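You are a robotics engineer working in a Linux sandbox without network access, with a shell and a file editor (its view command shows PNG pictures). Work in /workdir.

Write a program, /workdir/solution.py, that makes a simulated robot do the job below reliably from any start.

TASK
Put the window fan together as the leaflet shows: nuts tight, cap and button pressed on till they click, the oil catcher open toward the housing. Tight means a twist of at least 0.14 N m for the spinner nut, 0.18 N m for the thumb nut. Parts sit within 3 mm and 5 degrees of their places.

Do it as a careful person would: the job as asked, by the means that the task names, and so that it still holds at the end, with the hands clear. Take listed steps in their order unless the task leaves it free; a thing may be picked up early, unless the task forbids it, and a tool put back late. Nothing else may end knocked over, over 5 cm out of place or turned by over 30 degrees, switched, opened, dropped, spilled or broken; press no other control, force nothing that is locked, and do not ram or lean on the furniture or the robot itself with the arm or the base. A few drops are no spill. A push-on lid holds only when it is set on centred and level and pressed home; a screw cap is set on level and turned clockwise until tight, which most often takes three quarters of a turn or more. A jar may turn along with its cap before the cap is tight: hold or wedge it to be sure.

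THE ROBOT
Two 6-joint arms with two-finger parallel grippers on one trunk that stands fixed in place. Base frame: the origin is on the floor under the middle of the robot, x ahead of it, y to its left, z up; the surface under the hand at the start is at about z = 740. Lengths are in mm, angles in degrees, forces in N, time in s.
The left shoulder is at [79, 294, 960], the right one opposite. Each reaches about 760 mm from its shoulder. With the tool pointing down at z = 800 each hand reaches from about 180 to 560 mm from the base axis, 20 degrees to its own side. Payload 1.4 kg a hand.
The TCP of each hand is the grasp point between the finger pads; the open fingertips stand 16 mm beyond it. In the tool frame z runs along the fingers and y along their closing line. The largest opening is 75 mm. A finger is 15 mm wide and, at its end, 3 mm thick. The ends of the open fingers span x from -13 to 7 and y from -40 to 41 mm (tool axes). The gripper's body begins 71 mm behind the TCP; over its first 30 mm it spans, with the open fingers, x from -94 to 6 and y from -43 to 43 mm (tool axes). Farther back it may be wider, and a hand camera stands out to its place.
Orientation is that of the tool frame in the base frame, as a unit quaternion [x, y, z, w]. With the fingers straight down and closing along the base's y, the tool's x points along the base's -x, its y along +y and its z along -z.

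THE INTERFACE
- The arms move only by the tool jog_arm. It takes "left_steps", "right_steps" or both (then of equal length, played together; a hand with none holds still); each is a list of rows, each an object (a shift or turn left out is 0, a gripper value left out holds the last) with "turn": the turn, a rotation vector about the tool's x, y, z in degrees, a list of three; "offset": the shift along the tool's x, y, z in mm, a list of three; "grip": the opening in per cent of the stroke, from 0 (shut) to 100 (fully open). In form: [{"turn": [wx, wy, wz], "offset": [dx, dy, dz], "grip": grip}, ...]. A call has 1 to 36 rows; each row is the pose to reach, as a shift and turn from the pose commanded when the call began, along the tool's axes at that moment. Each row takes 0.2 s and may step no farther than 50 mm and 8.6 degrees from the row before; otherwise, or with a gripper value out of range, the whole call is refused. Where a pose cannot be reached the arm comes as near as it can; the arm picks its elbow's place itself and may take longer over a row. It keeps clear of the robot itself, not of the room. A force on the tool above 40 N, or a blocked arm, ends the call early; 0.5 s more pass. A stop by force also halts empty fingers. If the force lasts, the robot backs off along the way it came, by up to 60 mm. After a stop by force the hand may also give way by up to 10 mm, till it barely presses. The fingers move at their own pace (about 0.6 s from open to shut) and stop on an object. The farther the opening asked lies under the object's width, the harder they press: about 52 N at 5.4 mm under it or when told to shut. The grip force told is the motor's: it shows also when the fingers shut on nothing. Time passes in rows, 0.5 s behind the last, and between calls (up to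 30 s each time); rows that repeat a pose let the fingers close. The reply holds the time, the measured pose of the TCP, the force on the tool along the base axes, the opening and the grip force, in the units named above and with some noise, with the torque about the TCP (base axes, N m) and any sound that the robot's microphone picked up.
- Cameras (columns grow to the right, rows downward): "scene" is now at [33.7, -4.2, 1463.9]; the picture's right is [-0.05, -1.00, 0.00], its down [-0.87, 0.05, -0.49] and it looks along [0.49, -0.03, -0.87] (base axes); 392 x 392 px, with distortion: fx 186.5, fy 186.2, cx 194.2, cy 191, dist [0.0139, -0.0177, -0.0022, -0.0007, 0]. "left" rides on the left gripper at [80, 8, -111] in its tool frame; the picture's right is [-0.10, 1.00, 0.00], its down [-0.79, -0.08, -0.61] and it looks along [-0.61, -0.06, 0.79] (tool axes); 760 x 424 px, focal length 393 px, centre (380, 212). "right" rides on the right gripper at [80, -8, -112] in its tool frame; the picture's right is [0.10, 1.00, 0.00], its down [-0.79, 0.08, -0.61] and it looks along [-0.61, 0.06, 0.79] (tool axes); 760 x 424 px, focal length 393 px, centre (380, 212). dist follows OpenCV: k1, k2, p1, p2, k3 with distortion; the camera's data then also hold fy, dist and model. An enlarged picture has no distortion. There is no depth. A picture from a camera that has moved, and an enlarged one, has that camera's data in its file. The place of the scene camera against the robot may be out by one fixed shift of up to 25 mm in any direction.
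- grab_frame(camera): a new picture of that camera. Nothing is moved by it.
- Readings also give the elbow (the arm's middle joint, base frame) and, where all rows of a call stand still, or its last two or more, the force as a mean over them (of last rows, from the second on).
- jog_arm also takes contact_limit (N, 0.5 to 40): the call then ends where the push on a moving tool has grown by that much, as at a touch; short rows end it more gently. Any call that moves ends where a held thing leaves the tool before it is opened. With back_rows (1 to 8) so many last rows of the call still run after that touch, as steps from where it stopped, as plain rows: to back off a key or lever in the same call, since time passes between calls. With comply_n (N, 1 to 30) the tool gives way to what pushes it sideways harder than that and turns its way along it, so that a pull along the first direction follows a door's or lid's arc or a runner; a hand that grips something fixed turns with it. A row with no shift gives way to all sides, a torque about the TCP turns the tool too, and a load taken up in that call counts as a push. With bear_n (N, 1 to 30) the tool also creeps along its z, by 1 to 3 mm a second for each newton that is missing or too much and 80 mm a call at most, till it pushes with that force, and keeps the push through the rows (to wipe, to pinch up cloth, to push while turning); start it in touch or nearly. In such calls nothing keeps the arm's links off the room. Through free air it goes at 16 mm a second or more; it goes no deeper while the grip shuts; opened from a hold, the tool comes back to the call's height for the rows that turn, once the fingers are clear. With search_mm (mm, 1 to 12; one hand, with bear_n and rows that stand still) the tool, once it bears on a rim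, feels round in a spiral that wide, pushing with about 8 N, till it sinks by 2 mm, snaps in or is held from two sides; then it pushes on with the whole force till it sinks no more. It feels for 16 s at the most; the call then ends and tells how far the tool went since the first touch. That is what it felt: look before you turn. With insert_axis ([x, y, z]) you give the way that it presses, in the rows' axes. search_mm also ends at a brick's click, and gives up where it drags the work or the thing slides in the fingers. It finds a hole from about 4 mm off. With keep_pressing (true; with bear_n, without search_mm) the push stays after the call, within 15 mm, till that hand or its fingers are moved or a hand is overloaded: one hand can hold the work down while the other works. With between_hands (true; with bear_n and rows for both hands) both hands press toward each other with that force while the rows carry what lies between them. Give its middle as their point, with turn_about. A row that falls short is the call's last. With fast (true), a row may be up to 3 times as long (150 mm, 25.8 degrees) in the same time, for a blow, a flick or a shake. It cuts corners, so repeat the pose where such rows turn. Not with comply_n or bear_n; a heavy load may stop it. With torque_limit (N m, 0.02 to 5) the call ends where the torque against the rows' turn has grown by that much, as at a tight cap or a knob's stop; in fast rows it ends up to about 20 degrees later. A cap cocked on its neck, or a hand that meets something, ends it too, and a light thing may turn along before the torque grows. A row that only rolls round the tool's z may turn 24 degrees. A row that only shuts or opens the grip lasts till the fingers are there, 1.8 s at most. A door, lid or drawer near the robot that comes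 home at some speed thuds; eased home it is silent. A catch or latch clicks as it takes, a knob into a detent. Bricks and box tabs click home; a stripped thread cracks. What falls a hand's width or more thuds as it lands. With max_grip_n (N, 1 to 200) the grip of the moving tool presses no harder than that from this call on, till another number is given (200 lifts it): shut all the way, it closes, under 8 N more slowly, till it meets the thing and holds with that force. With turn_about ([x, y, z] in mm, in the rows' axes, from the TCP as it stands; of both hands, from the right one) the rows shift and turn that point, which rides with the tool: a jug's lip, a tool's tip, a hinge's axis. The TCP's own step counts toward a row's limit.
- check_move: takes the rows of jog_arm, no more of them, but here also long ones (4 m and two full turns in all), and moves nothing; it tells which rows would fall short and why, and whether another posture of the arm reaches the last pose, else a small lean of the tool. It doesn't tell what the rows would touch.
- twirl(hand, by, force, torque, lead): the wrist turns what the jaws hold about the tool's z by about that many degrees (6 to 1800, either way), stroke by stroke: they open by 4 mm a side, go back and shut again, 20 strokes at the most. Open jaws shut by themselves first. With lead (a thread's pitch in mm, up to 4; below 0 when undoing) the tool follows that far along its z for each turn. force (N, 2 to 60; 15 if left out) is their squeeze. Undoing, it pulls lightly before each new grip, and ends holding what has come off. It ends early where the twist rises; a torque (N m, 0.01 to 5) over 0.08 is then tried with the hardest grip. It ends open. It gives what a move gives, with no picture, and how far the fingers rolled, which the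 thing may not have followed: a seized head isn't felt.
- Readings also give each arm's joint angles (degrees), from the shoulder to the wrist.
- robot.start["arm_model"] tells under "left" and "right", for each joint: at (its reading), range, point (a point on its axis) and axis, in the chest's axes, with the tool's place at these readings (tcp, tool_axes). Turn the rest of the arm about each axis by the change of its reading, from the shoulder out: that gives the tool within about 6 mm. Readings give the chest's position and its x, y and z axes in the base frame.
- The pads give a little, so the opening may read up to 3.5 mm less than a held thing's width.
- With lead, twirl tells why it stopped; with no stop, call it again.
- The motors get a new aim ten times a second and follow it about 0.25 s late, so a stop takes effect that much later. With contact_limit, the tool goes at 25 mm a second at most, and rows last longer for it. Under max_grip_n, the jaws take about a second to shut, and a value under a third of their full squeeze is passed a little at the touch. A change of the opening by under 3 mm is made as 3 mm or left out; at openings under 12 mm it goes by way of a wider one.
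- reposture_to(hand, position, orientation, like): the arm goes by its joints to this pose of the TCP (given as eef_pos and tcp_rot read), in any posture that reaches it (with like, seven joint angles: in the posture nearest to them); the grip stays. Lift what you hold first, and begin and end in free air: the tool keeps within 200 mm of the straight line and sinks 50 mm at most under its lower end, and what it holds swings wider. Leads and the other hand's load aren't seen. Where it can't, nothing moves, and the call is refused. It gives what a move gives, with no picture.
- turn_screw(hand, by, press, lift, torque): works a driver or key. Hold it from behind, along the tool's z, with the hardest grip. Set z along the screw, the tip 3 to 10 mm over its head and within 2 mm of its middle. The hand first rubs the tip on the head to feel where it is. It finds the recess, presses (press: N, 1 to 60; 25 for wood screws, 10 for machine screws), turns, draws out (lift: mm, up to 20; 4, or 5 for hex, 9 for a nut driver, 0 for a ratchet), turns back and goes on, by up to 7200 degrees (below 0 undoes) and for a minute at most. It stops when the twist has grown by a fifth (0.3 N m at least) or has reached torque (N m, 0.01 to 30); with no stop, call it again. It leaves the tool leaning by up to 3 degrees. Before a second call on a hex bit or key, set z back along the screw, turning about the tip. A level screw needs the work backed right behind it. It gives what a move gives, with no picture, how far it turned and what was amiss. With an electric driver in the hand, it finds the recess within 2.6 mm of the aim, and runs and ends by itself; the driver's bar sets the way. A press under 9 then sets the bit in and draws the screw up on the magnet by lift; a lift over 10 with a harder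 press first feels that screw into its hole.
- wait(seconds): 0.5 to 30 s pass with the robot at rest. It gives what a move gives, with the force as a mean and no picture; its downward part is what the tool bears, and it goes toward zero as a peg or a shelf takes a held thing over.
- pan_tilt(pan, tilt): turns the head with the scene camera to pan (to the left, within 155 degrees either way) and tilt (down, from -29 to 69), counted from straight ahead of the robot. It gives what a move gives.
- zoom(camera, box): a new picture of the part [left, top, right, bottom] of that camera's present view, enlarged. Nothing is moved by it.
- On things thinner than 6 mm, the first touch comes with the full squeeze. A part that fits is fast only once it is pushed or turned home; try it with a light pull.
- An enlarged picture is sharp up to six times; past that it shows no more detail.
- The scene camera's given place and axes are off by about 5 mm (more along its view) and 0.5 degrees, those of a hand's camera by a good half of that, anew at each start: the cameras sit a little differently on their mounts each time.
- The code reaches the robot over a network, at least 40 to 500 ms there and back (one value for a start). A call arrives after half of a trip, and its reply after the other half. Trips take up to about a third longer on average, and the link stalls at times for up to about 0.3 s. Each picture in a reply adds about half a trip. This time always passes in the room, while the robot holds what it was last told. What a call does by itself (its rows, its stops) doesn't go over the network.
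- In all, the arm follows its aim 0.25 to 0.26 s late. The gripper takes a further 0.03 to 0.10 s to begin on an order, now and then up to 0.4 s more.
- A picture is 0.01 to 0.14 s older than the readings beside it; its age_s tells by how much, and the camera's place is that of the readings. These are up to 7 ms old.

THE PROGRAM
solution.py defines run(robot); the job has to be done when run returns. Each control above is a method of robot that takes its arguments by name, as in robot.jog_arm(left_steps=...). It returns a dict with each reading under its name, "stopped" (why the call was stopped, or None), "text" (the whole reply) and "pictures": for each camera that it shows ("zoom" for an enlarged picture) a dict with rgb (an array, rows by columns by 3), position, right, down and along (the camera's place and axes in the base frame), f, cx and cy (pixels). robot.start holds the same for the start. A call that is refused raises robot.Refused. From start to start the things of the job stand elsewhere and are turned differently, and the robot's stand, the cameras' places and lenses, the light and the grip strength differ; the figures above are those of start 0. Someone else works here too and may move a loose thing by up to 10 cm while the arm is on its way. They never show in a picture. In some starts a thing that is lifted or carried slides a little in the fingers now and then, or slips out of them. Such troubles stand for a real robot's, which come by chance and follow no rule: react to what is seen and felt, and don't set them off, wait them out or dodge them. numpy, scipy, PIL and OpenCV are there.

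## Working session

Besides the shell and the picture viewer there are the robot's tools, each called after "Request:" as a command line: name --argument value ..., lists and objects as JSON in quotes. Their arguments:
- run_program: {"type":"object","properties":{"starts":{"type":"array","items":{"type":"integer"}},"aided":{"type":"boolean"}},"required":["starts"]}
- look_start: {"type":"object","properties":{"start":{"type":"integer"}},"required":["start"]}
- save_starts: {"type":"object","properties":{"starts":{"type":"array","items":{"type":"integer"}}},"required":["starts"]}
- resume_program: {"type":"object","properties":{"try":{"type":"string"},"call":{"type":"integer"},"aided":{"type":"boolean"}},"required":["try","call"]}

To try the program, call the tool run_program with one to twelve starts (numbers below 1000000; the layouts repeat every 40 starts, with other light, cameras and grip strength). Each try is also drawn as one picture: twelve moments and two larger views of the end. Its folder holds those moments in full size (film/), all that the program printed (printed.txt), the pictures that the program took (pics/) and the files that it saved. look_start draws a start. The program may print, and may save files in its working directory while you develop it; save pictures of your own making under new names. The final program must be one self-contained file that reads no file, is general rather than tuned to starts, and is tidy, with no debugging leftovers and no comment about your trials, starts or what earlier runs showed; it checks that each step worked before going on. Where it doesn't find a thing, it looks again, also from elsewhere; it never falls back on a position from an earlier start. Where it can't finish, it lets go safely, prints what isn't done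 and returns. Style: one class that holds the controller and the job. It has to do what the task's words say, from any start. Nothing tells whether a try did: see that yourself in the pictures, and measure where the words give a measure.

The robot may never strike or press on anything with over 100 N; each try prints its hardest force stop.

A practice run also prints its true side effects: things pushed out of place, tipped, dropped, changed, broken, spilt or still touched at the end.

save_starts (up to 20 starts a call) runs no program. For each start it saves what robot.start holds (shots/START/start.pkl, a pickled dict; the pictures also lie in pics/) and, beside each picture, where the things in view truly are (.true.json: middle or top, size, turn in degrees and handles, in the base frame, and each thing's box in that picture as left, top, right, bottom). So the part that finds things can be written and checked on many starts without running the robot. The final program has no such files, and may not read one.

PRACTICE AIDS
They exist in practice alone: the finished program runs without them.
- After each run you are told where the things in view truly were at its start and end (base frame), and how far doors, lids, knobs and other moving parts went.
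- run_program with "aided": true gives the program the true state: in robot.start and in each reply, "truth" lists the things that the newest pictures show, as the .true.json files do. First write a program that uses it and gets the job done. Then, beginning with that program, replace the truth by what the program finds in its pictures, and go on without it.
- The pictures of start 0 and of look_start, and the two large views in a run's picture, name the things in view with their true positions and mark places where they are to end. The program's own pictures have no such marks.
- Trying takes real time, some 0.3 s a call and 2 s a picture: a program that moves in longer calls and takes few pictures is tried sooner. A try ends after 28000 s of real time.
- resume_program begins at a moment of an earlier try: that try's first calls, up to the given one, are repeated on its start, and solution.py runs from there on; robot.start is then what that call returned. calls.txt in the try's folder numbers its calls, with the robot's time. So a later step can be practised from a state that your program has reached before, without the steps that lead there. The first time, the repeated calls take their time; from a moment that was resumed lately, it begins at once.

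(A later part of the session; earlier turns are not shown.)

```bash
cd /workdir && cat src/h_work.py src/i_job.py
```

```text
    # ------------------------------------------------------------ bringing things within reach

    def shove(self, arm, way, length, force):
        """Moves the tool against a drag, which it takes to be `force` at first; gives how far it got."""
        start, done, load = self.tool_at(arm, arm.planned), 0.0, push(force * way)
        with contextlib.suppress(RuntimeError):
            for _ in range(int(length / 10) + 6):
                self.move(arm, pose(way * min(done + 20, length)) @ start, load, 5)
                done = way @ (carry(arm.tool, PAD_POINT) - carry(start, PAD_POINT))
                D("  shove", done, load[:3], arm.links - arm.planned, G.r[arm.hand + "_contact_force"], level=2)  #D
                if done > length - 3:
                    break
                lags = self.strains(arm, arm.links)[:, :2] / FRICTION_LAG[:, None]
                load[:2] += 0.8 * np.linalg.lstsq(lags, (arm.planned - arm.links) / FRICTION_LAG, rcond=None)[0]
                load[:2] *= 20 / max(20, np.linalg.norm(load[:2]))
        self.move(arm, pose(way * done) @ start)
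        return done

    def easiest(self, tools, move, opening):
        """Of some tool poses that are to be shifted by `move`: the cost, the arm and the pose of the easiest."""
        costs = np.array([self.awkwardness(arm, tools, opening, self.obstacles(), 40)
                          + 0.3 * self.awkwardness(arm, pose(move + 30 * unit(move)) @ tools, opening, self.fixtures, 40)
                          for arm in self.arms])
        arm, tool = np.unravel_index(costs.argmin(), costs.shape)
        return costs.min(), self.arms[arm], tools[tool]

    def draw_housing(self):
        """Draws the housing to where all its seats are in reach, by its shaft or the near wall of its bore."""
        for _ in range(5):
            middle = self.housing.pose[:3, 3]
            move = np.array([410 + 60 * self.housing.pose[0, 1], self.fixtures[1].pose[1, 3], middle[2]]) - middle
            if np.abs(move / (14, 30, 1)).max() < 1:
                return
            way = unit(move)
            leans = np.array([tool_down(*angles) for angles in grid(range(-30, 31, 10), range(0, 55, 5))])
            hooks = np.concatenate([pose(middle + way * out + 40 * UP) @ leans for out in (35, 45, 55)])
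            hooks, pinches = hooks[clearance(hooks, gripper_balls(SHUT), [self.housing]) > 3], pose(middle + 66 * UP) @ leans
            for length, holds in itertools.product(np.linalg.norm(move) * np.array([1, 0.7, 0.4]),
                                                   (hooks, pinches) if way[0] < -0.8 and len(hooks) else (pinches,)):
                cost, arm, hold = self.easiest(holds, way * length, 22)
                if np.isfinite(cost):
                    break
            require(np.isfinite(cost), "the housing is out of reach")
            slack = free_run(hold, way, self.housing)
            D("hook", arm.hand, cost, self.reach(arm, hold)[0].round(), slack, length)  #D
            self.make_way(arm)
            self.travel(arm, shift(z=40) @ hold, 22)
            require(self.sees_housing(arm), "the housing isn't where it was")
            self.move(arm, hold)
            self.grip(arm, SHUT)
            self.move(arm, pose(way * slack) @ hold, pace=4)
            moved = pose(way * self.shove(arm, way, length, 8.0))
            self.set_housing(moved @ self.housing.pose)
            self.move(arm, moved @ hold)
            self.grip(arm, 22)
            self.move(arm, shift(z=50) @ moved @ hold)
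            self.park()
            self.watch_housing(40)
            self.survey()

    def push_board(self, board, badness):
        """Pushes a board by its edge with the shut fingers, in the way that leaves it in the least bad pose."""
        rim = np.array([(*point[:2], 8, 0) for point, _, length, _ in board_pushes() if length == 20])
        tips = np.array([tool_down(yaw, tilt) @ pose(-PAD_POINT) for yaw, tilt in grid(range(-120, 121, 15), range(0, 50, 10))])
        for point, way, length, move in sorted(board_pushes(), key=lambda p: badness(board.pose @ p[3]) + 0.05 * p[2]):
            out = board.pose[:3, np.abs(point[:2] / BOARD_HALF).argmax()]
            point, way = carry(board.pose, point), board.pose[:3, :3] @ way
            if clearance((board.pose @ move)[None], rim, [self.housing, *self.fixtures]) > 4:
                cost, arm, tool = self.easiest(pose(point - 22 * way + 9.5 * UP) @ tips[np.abs(tips[:, :3, 1] @ out) > 0.85], way * length, SHUT)
                if cost < 8:
                    break
        else:
            raise RuntimeError("the board can't be pushed")
        D("push", arm.hand, point, way, length, cost, self.reach(arm, tool)[0].round(), to_six(move)[[0, 1, 5]])  #D
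        self.make_way(arm)
        self.travel(arm, shift(z=30) @ tool, SHUT)
        self.settle(arm, tool, 4, 1.5)
        self.move(arm, pose(way * free_run(tool, way, board)) @ tool, pace=4)
        done = self.shove(arm, way, length, 2.0)
        board.pose = between(board.pose, board.pose @ move, done / length)
        self.move(arm, pose(way * done + 3 * UP) @ tool)
        self.move(arm, shift(z=40) @ arm.tool)
        self.park()
        board.pose = self.seek_flat(board, 175, 45)[1].pose
        D("board", to_six(inverse(board.home) @ board.pose)[[0, 1, 5]])  #D

    @staticmethod
    def astray(board, T):
        """How far a board is out of place, as a share of what is allowed."""
        move = to_six(inverse(board.home) @ T)
        return max(np.linalg.norm(move[:2]) / 50, abs(move[5]) / 30)

    def bring_in_reach(self, part):
        """Pushes a board nearer if a part lies too far out on it; tells whether it did."""
        base = min(map(arm_base, SIDE), key=lambda base: np.linalg.norm(base - part.pose[:3, 3]))
        distance = np.linalg.norm((part.pose[:3, 3] - base)[:2])
        for board in self.boards:
            place = carry(inverse(board.pose), part.pose[:3, 3])
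            if distance > 620 and (np.abs(place[:2]) < BOARD_HALF + 10).all() and self.station(part, part.pose).cost.min() > 5.5:
                steps = (step for step in range(10, 70, 10)
                         if self.station(part, pose(step * unit((base - part.pose[:3, 3]) * (1, 1, 0))) @ part.pose).cost.min() < 4.6)
                wanted = distance - next(steps, 60)
                self.push_board(board, lambda T: max(np.linalg.norm((carry(T, place) - base)[:2]), wanted)
                                + 8 * self.astray(board, T) ** 4)
                self.survey()
                return True
        return False

    def make_room(self):
        """Takes a small part that lies close by the housing to a free spot; tells whether none did."""
        for part in self.parts[1:]:
            if part.pose is not None and not part.band:
                above = shift(*carry(part.pose, part.middle)[:2], TABLE + 45)
                if clearance(above[None], np.zeros((1, 4)), [self.housing], 45) < min(part.radius + 25, 44):
                    plan = self.pick(part)
                    self.put_down(plan.arm, plan.end)
                    return False
        return True

    def put_boards_back(self):
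        """Pushes a board back that is too far from its place; tells whether none was."""
        for board in self.boards:
            if self.astray(board, board.pose) > 0.88:
                self.push_board(board, lambda T: max(self.astray(board, T), 0.5))
                return False
        return True

    # ------------------------------------------------------------ handling

    def approach(self, part):
        """Brings a hand over a part and looks, till what it sees suits its plan; gives that plan."""
        for _ in range(4):
            if not part.sure and (part.turns == 4 or part.doubts or self.station(part, part.pose).cost.min() > 7):
                self.inspect(self.look_at(part, (190, 260, 340)), part)
            plan = self.plan(part)
            arm, tool = plan.arm, part.pose @ plan.grasp
            self.make_way(arm)
            self.travel(arm, pose(HOVER * way_off(tool)) @ tool, part.width + 14)
            self.trim(arm)
            self.inspect(arm, part)
            change = to_six(inverse(tool) @ part.pose @ plan.grasp)
            room = clearance((part.pose @ plan.grasp)[None], gripper_balls(part.width + 12), self.obstacles(part))
            if np.linalg.norm(change[:3]) < 15 and np.linalg.norm(change[3:]) < 8 and room > -1.5 and part.sure:
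                return plan
        raise RuntimeError("it isn't clear how it lies")

    def pick(self, part):
        """Takes a part up; gives the plan for carrying it."""
        plan = self.approach(part)
        arm, tool = plan.arm, part.pose @ plan.grasp
        self.settle(arm, pose(16 * way_off(tool)) @ tool, 2.5, 6)
        self.settle(arm, tool, 2.2, 1.8)
        self.grip(arm, 0)
        D(" gripped", arm.opening, to_six(inverse(tool) @ arm.tool).round(1))  #D
        arm.held, arm.taken_at, arm.grasp = part, tool, inverse(arm.tool) @ part.pose
        arm.grasp[1, 3] -= carry(arm.grasp @ plan.grasp, PAD_POINT)[1]
        require(self.holds(arm), "the fingers missed it")
        for force in (0, 2, 4):
            self.move(arm, shift(z=25) @ tool, push(force * UP), 5)
            if self.height(arm, tool) < 10:
                D("  LIFT", force, self.height(arm, tool))  #D
                self.jiggle(arm, 1.5)
            if self.height(arm, tool) >= 10:
                require(self.holds(arm), "it slipped out of the fingers")
                self.measure_grasp(arm)
                return plan
        raise RuntimeError("it doesn't come up")

    @staticmethod
    def holds(arm):
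        return max(arm.held.width - 5, 0.6) < arm.opening < arm.held.width + 3

    def let_go(self, arm, rise=35):
        """Opens the fingers a little and draws them off upward."""
        part, tool = arm.held, arm.tool
        arm.lead, arm.bias = np.zeros((2, 6))
        arm.planned = arm.links
        self.follow(arm, [arm.links])
        arm.held = None
        self.grip(arm, part.width + 9)
        self.move(arm, pose(rise * way_off(tool)) @ tool, pace=6)

    def put_down(self, arm, tool):
        self.travel(arm, shift(z=20) @ tool)
        self.move(arm, shift(z=-3) @ tool, pace=4)
        self.let_go(arm)

    @staticmethod
    def height(arm, goal):
        return (carry(arm.tool, PAD_POINT) - carry(goal, PAD_POINT))[2]

    @staticmethod
    def aside(arm, goal):
        """How far the held part is beside where the tool's goal would have it."""
        return np.linalg.norm((arm.held.pose - goal @ arm.grasp)[:2, 3])

    def jiggle(self, arm, force):
        """Tugs what the tool holds to and fro, one way after another."""
        aim, strains = arm.planned + arm.bias + arm.strain, self.strains(arm, arm.links)
        twist = 0.07 * force * (arm.held.turns < 5)
        tugs = [push(force * turn(z=a)[:3, 0], twist * way) for a, way in zip((0, 180, 300, 120, 240, 60), (1, -1, -1, 1, 1, -1))]
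        self.drive(arm, [aim + strains @ tug for tug in (*tugs, NO_LOAD) for _ in range(2)])

    def lower(self, arm, goal, floor):
        """Lowers a held part till it is `floor` mm over its seat, jiggling it where it catches; tells whether it got there."""
        mouth, clicks, forces = arm.held.engage, self.clicks, [1.2, 2.0, 3.0, 3.5, 4.0, 4.5]
        aim = height = self.height(arm, goal)
        while height > floor and self.clicks == clicks:
            aim = max(aim - (5 if height > mouth - 3 else 12), min(floor - 3, aim - 2))
            self.move(arm, shift(z=aim) @ goal, pace=3)
            before, height = height, self.height(arm, goal)
            D("  lower", aim, height, to_six(inverse(goal @ arm.grasp) @ arm.held.pose).round(1), TRUEZ(arm.held))  #D
            while height > max(floor, aim + 5, before - 1):
                if not arm.held.fastening and height < floor + 3.5 and len(forces) < 6:
                    return True
                if not self.holds(arm) or len(forces) < (1 if height < mouth - 2.5 else 4 if self.aside(arm, goal) < 2 else 6):
                    return False
                aim = height - 5.5
                self.move(arm, shift(z=aim) @ goal)
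                self.jiggle(arm, forces.pop(0))
                before, height = height, self.height(arm, goal)
                D("  jiggle", height, to_six(inverse(goal @ arm.grasp) @ arm.held.pose).round(1), TRUEZ(arm.held))  #D
        return not arm.held.fastening or self.fasten_lightly(arm, goal)

    def fasten_lightly(self, arm, goal):
        """Presses a held cap on its pin or sets a held nut on its thread; tells whether it is on, and hasn't slid off beside."""
        if self.aside(arm, goal) < 3.7 and arm.held.fastening == "click":
            self.press(arm, (8, 16))
        elif self.aside(arm, goal) < 3.7:
            self.move(arm, goal, pace=3)
            self.jiggle(arm, 1.2)
        D("  on", self.height(arm, goal), self.aside(arm, goal), TRUEZ(arm.held))  #D
        return self.clicks or self.aside(arm, goal) < 3.7

    def aim_at_seat(self, arm, goal):
        """Looks at the held part and the fan; gives the tool's pose for the part at home."""
        part = arm.held
        require(self.holds(arm), "it slipped out of the fingers")
        held, seat = self.sight_fan(arm, part, self.held_guesses(arm))
        self.fan_lost = seat is None
        require(not self.fan_lost, "the fan isn't where it was")
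        if held.match > 0.55:
            part.pose, arm.grasp = held.pose, inverse(arm.tool) @ held.pose
        else:
            require(self.measure_grasp(arm), "it has shifted in the fingers")
        return like(part, seat, goal @ arm.grasp) @ inverse(arm.grasp)

    def set_on(self, arm, tool):
        """Sets the held part on its seat or, if it is to be fastened, as far on as it goes freely."""
        part = arm.held
        mouth = np.c_[STUDS, (37, 37)] if part.turns == 2 else corners((-25, -25, 0), (25, 25, 26)) if part.turns == 4 else np.zeros((1, 3))
        goal = like(part, self.housing.pose @ part.seat, tool @ arm.grasp) @ inverse(arm.grasp)
        off_the_wall = -12 * (part.turns == 4) * (goal @ arm.grasp)[:3, 2]
        self.travel(arm, pose(off_the_wall + (part.engage + 20) * UP) @ goal)
        self.trim(arm)
        goal = self.aim_at_seat(arm, goal)
        for offset in carry(turn(z=heading(goal[:3, 1])), ((0, 0, 0), (0, 0, 0), (0, 2.5, 0), (0, -2.5, 0), (2, 0, 0), (-2, 0, 0), (0, 5, 0), (0, -5, 0))):
            self.settle(arm, shift(z=part.engage + 9) @ goal, 2.5, 5, carry(arm.grasp, mouth))
            goal = pose(offset) @ self.aim_at_seat(arm, goal)
            self.settle(arm, shift(z=part.engage + 3) @ goal, 1.0, 2.5, carry(arm.grasp, mouth))
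            room = clearance(shifts(on_axis(*range(8))) @ goal, gripper_balls(part.width), self.obstacles(part))
            if self.lower(arm, goal, part.engage - 3 if part.fastening else 1.2 + np.argmax(room > 0)):
                self.let_go(arm, 25)
                return
        raise RuntimeError("it doesn't go on")

    def sight_seated(self, arm, part):
        """Looks at a part on the fan; gives how high it sits over its seat (infinite if it isn't on it), and that seat."""
        home = like(part, self.housing.pose @ part.seat, part.pose)
        found, seat = self.sight_fan(arm, part, [guess(part.shape, T, (2, 2, 4, 2, 2, 2), pose(carry(T, part.middle)))
                                                 for T in (part.pose, *(shifts(on_axis(0, 3, 6)) @ home))])
        if seat is None or found.match < 0.5:
            return np.inf, None
        off = carry(found.pose, part.middle) - carry(seat, part.middle)
        if part.turns > 4 and not part.band:
            sight = unit(found.pose[:3, 3] - (arm.tool @ true_mount(arm.hand, arm.errors))[:3, 3])
            off -= sight * (off[:2] @ sight[:2]) / (sight[:2] @ sight[:2] + 0.2)
        turned = np.linalg.norm(to_six(inverse(like(part, seat, found.pose)) @ found.pose)[3:])
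        D(" gap", off.round(1), turned, TRUEZ(part))  #D
        if np.linalg.norm(off[:2]) > 4 or turned > 9:
            return np.inf, seat
        part.pose = shift(z=off[2]) @ home
        return off[2], seat

    def check_seat(self, arm, part, allowed):
        """Sees that a part sits no more than `allowed` mm over its seat, if need be from other sides; gives gap and seat."""
        tool, seen = arm.tool, False
        for swerve in (0, 35, -35):
            look = shift(z=10) @ about(part.pose[:3, 3], turn(z=swerve)) @ tool
            if swerve:
                if not np.isfinite(self.awkwardness(arm, look[None], arm.opening, self.obstacles(), 0)):
                    continue
                self.travel(arm, look)
            gap, seat = self.sight_seated(arm, part)
            if gap < allowed:
                return gap, seat
            seen |= seat is not None
        if not seen:
            part.placed, self.fan_lost = False, True
            self.forget(part)
        raise RuntimeError("it doesn't sit on its seat")

    # ------------------------------------------------------------ fastening

    def press(self, arm, forces):
        """Bears down where the tool stands, ever harder, till something clicks."""
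        tool = arm.tool
        for force in forces:
            if not self.clicks:
                self.follow(arm, [self.links_for(arm, shift(z=self.height(arm, tool) - 2) @ tool)] * 4, push(-force * UP))
                D("  press", force, to_six(inverse(tool) @ arm.tool).round(1), G.r[arm.hand + "_contact_force"])  #D

    def press_home(self, part):
        """Presses on a part with the shut fingers till it clicks."""
        top = carry(part.pose, 2 * part.middle)
        tools = np.array([pose(top + 8 * UP) @ tool_down(yaw, tilt) @ shift(-1, 0, -16)
                          for yaw, tilt in grid(range(-180, 180, 20), range(0, 35, 5))])
        cost, arm, tool = self.easiest(tools, -UP, SHUT)
        require(np.isfinite(cost), "no hand can press it")
        self.make_way(arm)
        self.travel(arm, shift(z=15) @ tool, SHUT)
        self.settle(arm, tool, 1.5, 4)
        self.move(arm, shift(z=-12) @ tool, pace=3)
        self.press(arm, (12, 18, 23, 27, 31))
        self.move(arm, shift(z=-8) @ tool)
        self.move(arm, shift(z=15) @ tool)
        self.grip(arm, part.width + 14)
        require(self.clicks, "it doesn't click")
        return arm

    def twist(self, arm, axis):
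        """The clockwise torque on a nut: the lesser of what the wrist tells and of what the joints' trailing shows."""
        rates = self.links_for(arm, about(axis, turn(z=-1)) @ arm.tool) - self.links_for(arm, arm.tool)
        return min((arm.planned - arm.links) / SERVO_GIVE @ rates, arm.twist)

    def screw_home(self, part):
        """Spins a nut down with a light grip, stroke by stroke, and tightens it with a firm one."""
        arm, stroke = self.stroke_for(part)
        axis, middle, turned = (self.housing.pose @ part.seat)[:3, 3], len(stroke) // 2 - 1, 0
        D("stroke", arm.hand, len(stroke), angle(stroke[0][:3, 2], -UP))  #D
        self.make_way(arm)
        self.travel(arm, shift(z=28) @ stroke[middle], part.width + 12)
        gap, seat = self.check_seat(arm, part, part.engage)
        stroke, axis, gap, at = pose(seat[:3, 3] - axis) @ stroke, seat[:3, 3], np.clip(gap, 0, 7), middle
        for _ in range(1 + 400 // len(stroke)):
            rise = shift(z=max(gap - turned / 320, 0))
            self.regrip(arm, part, rise @ stroke[at::-1], 15)
            at, snug, arm.bias, arm.strain = 0, False, np.zeros(6), self.strains(arm, arm.links) @ BEARING
            for batch in np.array_split(range(1, len(stroke)), 1 + len(stroke) // 13):
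                free = self.follow(arm, [self.links_for(arm, rise @ stroke[k]) for k in batch], BEARING, fast=True, torque_limit=0.2)
                at = np.argmin([angle(T[:3, 0], arm.tool[:3, 0]) for T in stroke])
                D("  spin", turned + 10 * at, free, self.twist(arm, axis), G.r[arm.hand + "_wrist_torque"][2], self.height(arm, stroke[at]), TRUEZ(part), level=2)  #D
                snug = not free or self.twist(arm, axis) > 0.17
                if snug:
                    break
            turned += 10 * at
            if snug:
                self.regrip(arm, part, rise @ stroke[np.linspace(at, middle, abs(at - middle) + 1, dtype=int)], 200)
                start, at = arm.tool, middle + 2
                for degrees in range(2, 22, 2):
                    self.move(arm, about(axis, turn(z=-degrees)) @ start)
                    D("  tighten", degrees, self.twist(arm, axis), G.r[arm.hand + "_wrist_torque"][2], TRUEZ(part))  #D
                    if degrees > 4 and self.twist(arm, axis) > part.fastening + TIGHTER:
                        arm.held, arm.grasp = part, inverse(arm.tool) @ self.housing.pose @ part.seat
                        self.let_go(arm, 25)
                        return arm
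        raise RuntimeError("it doesn't get tight")

    def regrip(self, arm, part, tools, squeeze):
        """Lets go of a nut, goes round it by some poses and takes it again."""
        arm.strain = np.zeros(6)
        self.grip(arm, part.width + 10)
        if abs(self.height(arm, tools[0])) > 3:
            self.move(arm, tools[0])
        self.follow(arm, [self.links_for(arm, T) for T in tools], fast=True)
        self.trim(arm)
        self.settle(arm, tools[-1], 3.5, 3)
        self.grip(arm, 0, squeeze)
        require(abs(arm.opening - part.width) < 4, "the fingers missed it")

    # ------------------------------------------------------------ the job

    def get_ready(self):
        """Finds everything, calibrates the arms and draws the housing within reach."""
        if not self.boards:
            pan, tilt = next(self.head_turns)
            self.call("pan_tilt", pan=pan, tilt=tilt)
            picture = self.call("grab_frame", camera="scene")["pictures"]["scene"]
            self.scene = guess(None, given_pose(picture), (0.01, 0.01, 15, 0.6, 0.6, 0.01))
            self.park()
            for arm in self.arms:
                self.calibrate_mount(arm)
        self.survey()
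        for arm in self.arms:
            self.calibrate_arm(arm, 5)
        self.draw_housing()
        for arm in self.arms[::-1]:
            self.calibrate_arm(arm, 8)
        return True

    def advance(self, part):
        """Takes a part one step nearer to being fitted; tells whether it is."""
        if self.fan_lost:
            self.survey()
            self.fan_lost = False
            if not self.parts[0].placed:
                self.draw_housing()
        if not part.placed:
            if part.pose is None:
                self.search(part)
            if self.bring_in_reach(part):
                return False
            plan = self.pick(part)
            arm, self.clicks = plan.arm, 0
            if not plan.seated:
                self.put_down(arm, plan.end)
                return False
            self.watch_housing()
            self.set_on(arm, plan.end)
            self.check_seat(arm, part, part.engage if part.fastening else SEATED)
            part.placed = True
        if part.fastening and not (part.fastening == "click" and self.clicks):
            self.check_seat(self.press_home(part) if part.fastening == "click" else self.screw_home(part), part, SEATED)
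        part.pose = self.housing.pose @ part.seat
        return True

    def back_off(self):
        """Puts back what a hand still holds and frees both hands."""
        for arm in self.arms:
            part = arm.held
            with contextlib.suppress(RuntimeError):
                if part and self.holds(arm):
                    self.move(arm, shift(z=20 + part.engage * (arm.tool[2, 3] > arm.taken_at[2, 3] + 5)) @ arm.tool, pace=5)
                    self.put_down(arm, arm.taken_at)
            if arm.held:
                arm.held = None
                self.forget(part)
            with contextlib.suppress(RuntimeError):
                if arm.tool[2, 3] < TABLE + 170:
                    self.grip(arm, arm.opening + 9)
                    self.move(arm, shift(z=50) @ arm.tool)

    def persist(self, step, *arguments):
        """Repeats a step till it tells that it is done, backing off after each trouble."""
        troubles = ["it takes too many moves"]
        for _ in range(2 * ATTEMPTS):
            try:
                if step(*arguments):
                    return
            except RuntimeError as trouble:
                troubles.append(str(trouble))
                D("TROUBLE", trouble)  #D
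                self.back_off()
                if len(troubles) > ATTEMPTS:
                    break
        raise RuntimeError(troubles[-1])

    def assemble(self):
        try:
            self.persist(self.get_ready)
            with contextlib.suppress(RuntimeError):
                self.persist(self.make_room)
            for part in self.parts:
                self.persist(self.advance, part)
                part.done = True
                D("DONE", part.name, TRUEZ(part), "t", G.t)  #D
            print("The fan is put together.")
        except RuntimeError as trouble:
            print(f"Not done: {', '.join(part.name for part in self.parts if not part.done)}. With the first of these, {trouble}.")
        try:
            self.persist(self.put_boards_back)
        except RuntimeError as trouble:
            print(f"Not done: pushing a board back to its place; {trouble}.")
        for arm in self.arms * 2:
            with contextlib.suppress(RuntimeError):
                self.park(arm)


def run(robot):
    FanAssembly(robot).assemble()
```

```bash
cd /workdir && cat src/d_vision.py
```

```text
# ---------------------------------------------------------------- pictures

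OPPONENT = np.array([[0.33, 0.34, 0.33], [0.6, -0.6, 0], [0.3, 0.3, -0.6]], np.float32)


def given_pose(picture):
    u, _, v = np.linalg.svd(np.array([picture["right"], picture["down"], picture["along"]]).T)
    return pose(picture["position"], u @ v)


def new_view(picture, camera):
    """A picture, and the record that holds its camera's true pose."""
    rgb = np.asarray(picture["rgb"], np.float32)
    return Record(rgb=rgb, image=cv2.GaussianBlur(rgb, (0, 0), 0.9) @ OPPONENT.T, camera=camera, f=picture["f"],
                  centre=np.array([picture["cx"], picture["cy"]]) - 0.5, size=np.array(rgb.shape[1::-1]), fields={})


def project(view, points):
    local = carry(inverse(view.camera.pose), points)
    return local[..., :2] / np.maximum(local[..., 2:], 1) * view.f + view.centre


def margin(view, pixels):
    return np.minimum(pixels, view.size - 1 - pixels).min(-1)


def pixels_per_mm(view, point):
    return view.f / max(carry(inverse(view.camera.pose), point)[2], 50)


def sample(image, pixels):
    return cv2.remap(image, pixels.astype(np.float32), None, cv2.INTER_LINEAR, borderMode=cv2.BORDER_REPLICATE)


def guess(shape, T, spread, frame=None):
    """A pose to be fitted: it may shift and turn by about `spread` along and about the axes of `frame`."""
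    return Record(shape=shape, pose=T, spread=np.array(spread, float), frame=pose(T[:3, 3]) if frame is None else frame,
                  first=T, step=np.zeros(6), match=0.0, support=0.0, seen=0.0)


def traced(view, thing, screens=()):
    """The outline of a thing in a view, as far as the screens leave it free: points, pixels, directions, weights."""
    eye = view.camera.pose[:3, 3]
    points, tangent, weight = outline(thing.shape, carry(inverse(thing.pose), eye))
    points, tangent = carry(thing.pose, points), tangent @ thing.pose[:3, :3].T
    pixels = project(view, points)
    keep = margin(view, pixels) > 3
    for screen in screens:
        local = inverse(screen.pose)
        keep[keep] = ~hidden(screen.shape, carry(local, eye), carry(local, points[keep]))
    return points[keep], pixels[keep], unit(project(view, points + 0.1 * tangent) - pixels)[keep], weight[keep]


def edge_field(image, blur):
    """The strength and doubled direction of the edges at each pixel, spread by `blur`."""
    gx, gy = (cv2.Sobel(image, cv2.CV_32F, *order, scale=1 / 8) for order in ((1, 0), (0, 1)))
    xx, yy, xy = (gx * gx).sum(2), (gy * gy).sum(2), (gx * gy).sum(2)
    strength = np.sqrt(xx + yy) + 1e-6
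    return cv2.GaussianBlur(np.dstack([xx - yy, 2 * xy]) / (strength * (strength + 5))[..., None], (0, 0), blur)


def stripiness(view, shape, poses):
    """How clearly the bars of a grille stand out from its gaps, for some poses of it: from about 0 to 1."""
    if shape.bars is None:
        return np.zeros(len(poses))
    bars, gaps = np.split(project(view, shape.bars @ poses[:, :3, :3].transpose(0, 2, 1) + poses[:, None, :3, 3]), 2, 1)
    contrast, inside = (sample(view.image, bars) - sample(view.image, gaps))[..., 0], margin(view, bars) > 0
    return (np.tanh(contrast / 15) * inside).sum(1) / (inside.sum(1) + 20)


def best_move(view, thing, moves, slack, screens=()):
    """Which of some small moves lays a thing's outline best on the edges, give or take `slack` mm; and how well."""
    points, _, along, weight = (column[::1 + len(column) // 250] for column in traced(view, thing, screens))
    if len(points) < 10:
        return np.eye(4), 0.0
    blur = max(1, round(slack * pixels_per_mm(view, points.mean(0))))
    if blur not in view.fields:
        view.fields[blur] = edge_field(view.image, blur)
    pixels = project(view, points @ moves[:, :3, :3].transpose(0, 2, 1) + moves[:, None, :3, 3])
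    wanted = np.c_[along[:, 1] ** 2 - along[:, 0] ** 2, -2 * along[:, 0] * along[:, 1]] * weight[:, None]
    score = ((sample(view.fields[blur], pixels) * wanted).sum(2) * (margin(view, pixels) > 0)).sum(1) / weight.sum()
    return moves[score.argmax()], score.max()


def flat_moves(reach, step):
    steps = np.arange(-reach, reach + 1e-6, step)
    return shifts(grid(steps, steps, (0,)))


def edges_near(view, thing, screens, reach):
    """Across each sample of a thing's outline, the strongest edges within `reach` mm."""
    points, pixels, along, weight = traced(view, thing, screens)
    if len(points) < 8:
        return None
    scale = pixels_per_mm(view, points.mean(0))
    across = np.c_[-along[:, 1], along[:, 0]]
    local = carry(inverse(view.camera.pose), points)
    slope = np.c_[across, -(across * local[:, :2]).sum(1) / local[:, 2]] * (view.f / local[:, 2:]) @ view.camera.pose[:3, :3].T
    reach = int(np.clip(reach * scale, 3, 60))
    steps = np.arange(-reach - 2, reach + 3)
    line = pixels[:, None] + steps[:, None] * across[:, None]
    profile = sum(sample(view.image, line + side * along[:, None]) for side in (-1.5, 0, 1.5)) / 3
    change = np.linalg.norm(profile[:, 2:] - profile[:, :-2], axis=2) / 2
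    a, b, c = change[:, :-2], change[:, 1:-1], change[:, 2:]
    peaks = np.where((b >= a) & (b > c) & (b > 1.0), b, 0)
    offsets = steps[2:-2] + 0.5 * (a - c) / np.minimum(a - 2 * b + c, -1e-6)
    best = np.argsort(-peaks, 1)[:, :4]
    peaks = np.take_along_axis(peaks, best, 1)
    return Record(view=view, thing=thing, points=points, slope=slope, weight=weight, reach=reach, scale=scale,
                  offsets=np.where(peaks > 0, np.take_along_axis(offsets, best, 1), 0), strengths=peaks / (peaks + 4))


def fit(views, things, reaches, screens=(), cameras=()):
    """Moves the guesses of things and cameras till the outlines lie on the edges, seeking them ever nearer.

    Each thing is left with `match` (the share of its outline on an edge), `support` (a score to compare guesses by)
    and `seen` (how much of it shows); each guess with `information`, the inverse of its covariance.
    """
    unknowns = [*things, *cameras]
    columns = {id(u): slice(6 * k, 6 * k + 6) for k, u in enumerate(unknowns)}
    prior = np.diag(np.concatenate([u.spread for u in unknowns]) ** -2)
    x = np.concatenate([u.step for u in unknowns])
    for reach in reaches:
        terms = [edges_near(view, thing, [*screens, *(t for t in things if t is not thing)], reach)
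                 for view in views for thing in things]
        terms, start = [term for term in terms if term], x
        for term in terms:
            term.J = np.zeros((len(term.points), len(x)))
            for u, sign in ((term.thing, 1), (term.view.camera, -1)):
                if id(u) in columns:
                    lever = np.radians(np.cross(term.points - carry(u.frame, u.step[:3]), term.slope))
                    term.J[:, columns[id(u)]] = sign * np.c_[term.slope @ u.frame[:3, :3], lever @ u.frame[:3, :3]]
        for narrowing in (2.0, 2.6, 3.3, 4.0):
            H, pull = prior.copy(), -prior @ start
            for term in terms:
                sigma = max(term.reach / narrowing, 0.9)
                misses = term.offsets - (term.J @ (x - start))[:, None]
                scores = term.strengths * np.exp(-0.5 * (misses / sigma) ** 2)
                term.scores = scores.max(1)
                weight = term.scores * term.weight * min(1.0, 80 / term.weight.sum()) / sigma ** 2
                H += term.J.T * weight @ term.J
                pull += term.J.T @ (weight * term.offsets[np.arange(len(weight)), scores.argmax(1)])
            x = start + np.linalg.solve(H, pull)
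        for u in unknowns:
            u.step, u.information = x[columns[id(u)]], H[columns[id(u)], columns[id(u)]]
            u.pose = u.frame @ from_six(u.step) @ inverse(u.frame) @ u.first
    for thing in things:
        own = [term for term in terms if term.thing is thing]
        thing.seen = sum(term.weight.sum() for term in own)
        thing.match = sum(term.weight @ (term.scores > 0.2) for term in own) / max(thing.seen, 10)
        thing.support = sum(term.weight @ (term.scores - 0.2) for term in own) + 200 * stripiness(views[0], thing.shape, thing.pose[None])[0]


def lock_on_bars(view, thing, screens):
    """Edges alone don't tell one ring of a grille from the next: gives the guess near this one in which its bars show."""
    if thing.shape.bars is None or stripiness(view, thing.shape, thing.pose[None]) > 0.55:
        return thing
    frame = pose(carry(thing.pose, thing.shape.bars.mean(0)), view.camera.pose[:3, :3])
    moves = shifts(grid((0,), range(-4, 5), range(-10, 11)))[:, None] @ np.array([turn(x=tilt) for tilt in range(-16, 17)])
    poses = frame @ moves @ inverse(frame) @ thing.pose
    scores = np.array([stripiness(view, thing.shape, row) for row in poses])
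    other = guess(thing.shape, poses[np.unravel_index(scores.argmax(), scores.shape)], (2, 2, 2, 2, 2, 2), thing.frame)
    fit([view], [other], (1.5, 1, 0.7), screens)
    return other if stripiness(view, thing.shape, other.pose[None]) > 0.5 else thing


def back_to_front(view, T):
    """Whether a pose of the catcher has it the wrong way round: its back is smooth, its open side shows edges."""
    facing, steps = unit(carry(inverse(T), view.camera.pose[:3, 3]) - 13 * UP)[2], np.arange(-21, 21, 0.5)
    pixels = project(view, carry(T, grid(steps, steps, (26 * (facing > 0),))))
    face = np.log(5 + sample(view.rgb, pixels.reshape(len(steps), -1, 2)).mean(2))
    roughness = np.percentile(np.abs(cv2.GaussianBlur(face, (0, 0), 2) - cv2.GaussianBlur(face, (0, 0), 4)), 70)
    D("  rough", facing, 1000 * roughness, level=2)  #D
    return facing > 0.45 and roughness < 0.008 or facing < -0.45 and roughness > 0.013


def likeliest(view, options, reaches, screens):
    """Fits some guesses of a thing one by one; gives the first, unless another is clearly better."""
    for option in options:
        fit([view], [option], reaches, screens)
    return lock_on_bars(view, max(options, key=lambda option: option.support * (1.1 if option is options[0] else 1.0)), screens)


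def hues(view, pixels):
    """Brightness, redness and yellowness at some pixels, against those of the table."""
    rgb = sample(view.rgb, pixels) + 4
    r, g, b = np.moveaxis(np.log(rgb / (view.table + 4)), -1, 0)
    return np.stack([np.log(rgb.mean(-1) / (view.table.mean() + 4)), r - g, (r + g) / 2 - b], -1)


def likeness(seen, colour):
    return np.exp(-0.5 * (((seen - colour[0]) / colour[1]) ** 2).sum(-1)).astype(np.float32)


def at_height(eye, points, z):
    return eye + (points - eye) * (z - eye[2]) / (points[..., 2:] - eye[2])


# ---------------------------------------------------------------- the table seen from above

CHART_STEP, CHART_CORNER, CHART_SIZE = 1.5, np.array([155.0, -740.0, 755.0]), (520, 960)
TILES = ((330, -440), (330, -150), (330, 150), (330, 440), (660, -420), (660, 0), (660, 420))
TABLE_COLOUR = np.array([(0, 0, 0), (0.2, 0.05, 0.05)])
BOARD_COLOUR = np.array([(-0.05, 0.2, 0.45), (0.25, 0.08, 0.15)])


def table_chart(tiles):
    """Joins views of the scene camera to a map of hues and edges."""
    points = CHART_CORNER + CHART_STEP * np.dstack([*np.indices(CHART_SIZE), np.zeros(CHART_SIZE)])
    chart = Record(points=points, hues=np.full(points.shape, 9.0), edges=np.zeros(CHART_SIZE + (2,), np.float32),
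                   eye=tiles[0].camera.pose[:3, 3])
    best = np.full(CHART_SIZE, 2.0)
    for tile in tiles:
        pixels = project(tile, points)
        own = margin(tile, pixels) > best
        best[own] = margin(tile, pixels[own])
        chart.hues[own] = hues(tile, pixels)[own]
        chart.edges[own] = edge_field(sample(tile.image, pixels), 0.5)[own]
    return chart


def chart_cells(chart, points):
    return np.rint((at_height(chart.eye, points, CHART_CORNER[2]) - CHART_CORNER)[..., :2] / CHART_STEP).astype(np.int32)


def covered(chart, things):
    mask = np.zeros(CHART_SIZE, np.uint8)
    for thing in things:
        for solid in thing.shape.solids:
            cv2.fillConvexPoly(mask, cv2.convexHull(chart_cells(chart, carry(thing.pose, solid.points))[:, ::-1].copy()), 1)
    return cv2.dilate(mask, np.ones((3, 3))) > 0


def likely_spots(chart, part, taken, count):
    """Where the chart shows something round of a part's colour and size, the likeliest first."""
    size = int(1.5 * part.radius / CHART_STEP)
    rows, columns = np.mgrid[-size:size + 1, -size:size + 1] * CHART_STEP
    radius, bearing = np.hypot(rows, columns), 2 * np.arctan2(rows, columns)
    face, rim = (np.float32((radius >= low) & (radius <= high)) for low, high in (
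        part.band or (0, part.radius), part.band or (0.7 * part.radius, 1.4 * part.radius)))
    colour = cv2.filter2D(likeness(chart.hues, part.colour) * np.float32(1 - 0.8 * taken), -1, face / face.sum())
    roundness = sum(cv2.filter2D(chart.edges[..., k], -1, rim * wave(bearing) / rim.sum()) for k, wave in enumerate((np.cos, np.sin)))
    score = colour * (1.0 if part.name == "fan wheel" else roundness.clip(0))
    top = score.max()
    for _ in range(count):
        spot = chart.points[np.unravel_index(score.argmax(), CHART_SIZE)]
        if score.max() > 0.15 * top:
            yield spot
        score[np.linalg.norm(chart.points - spot, axis=2) < 1.6 * part.radius] = 0


def rest_turns(part):
    """The ways in which a part may lie, each with the degrees by which it may lean off that."""
    about_axis = {1: range(0, 360, 6), 2: range(0, 180, 4), 4: range(0, 90, 15)}.get(part.turns, (0,))
    ways = [(turn(z=a), 0.01 if part.turns == 1 else 4.0 if part.band else 0.7) for a in about_axis]
    if part.band:
        return ways + [(turn(*tilt), 3.0) for tilt in circle(7, 0, 6) if part.turns > 4]
    ways += [(turn(z=a) @ turn(y=180), 0.7) for a in about_axis if not part.reversible]
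    if part.turns == 4:
        return ways + [(turn(z=a) @ turn(y=90), 5.0) for a in range(0, 360, 15)]
    leans = (25, 45, 90) if part.middle[2] > part.radius / 4 else (25, 45)
    return ways + [(turn(z=a) @ turn(y=lean), 10.0) for a in range(0, 360, 30) for lean in leans]
```

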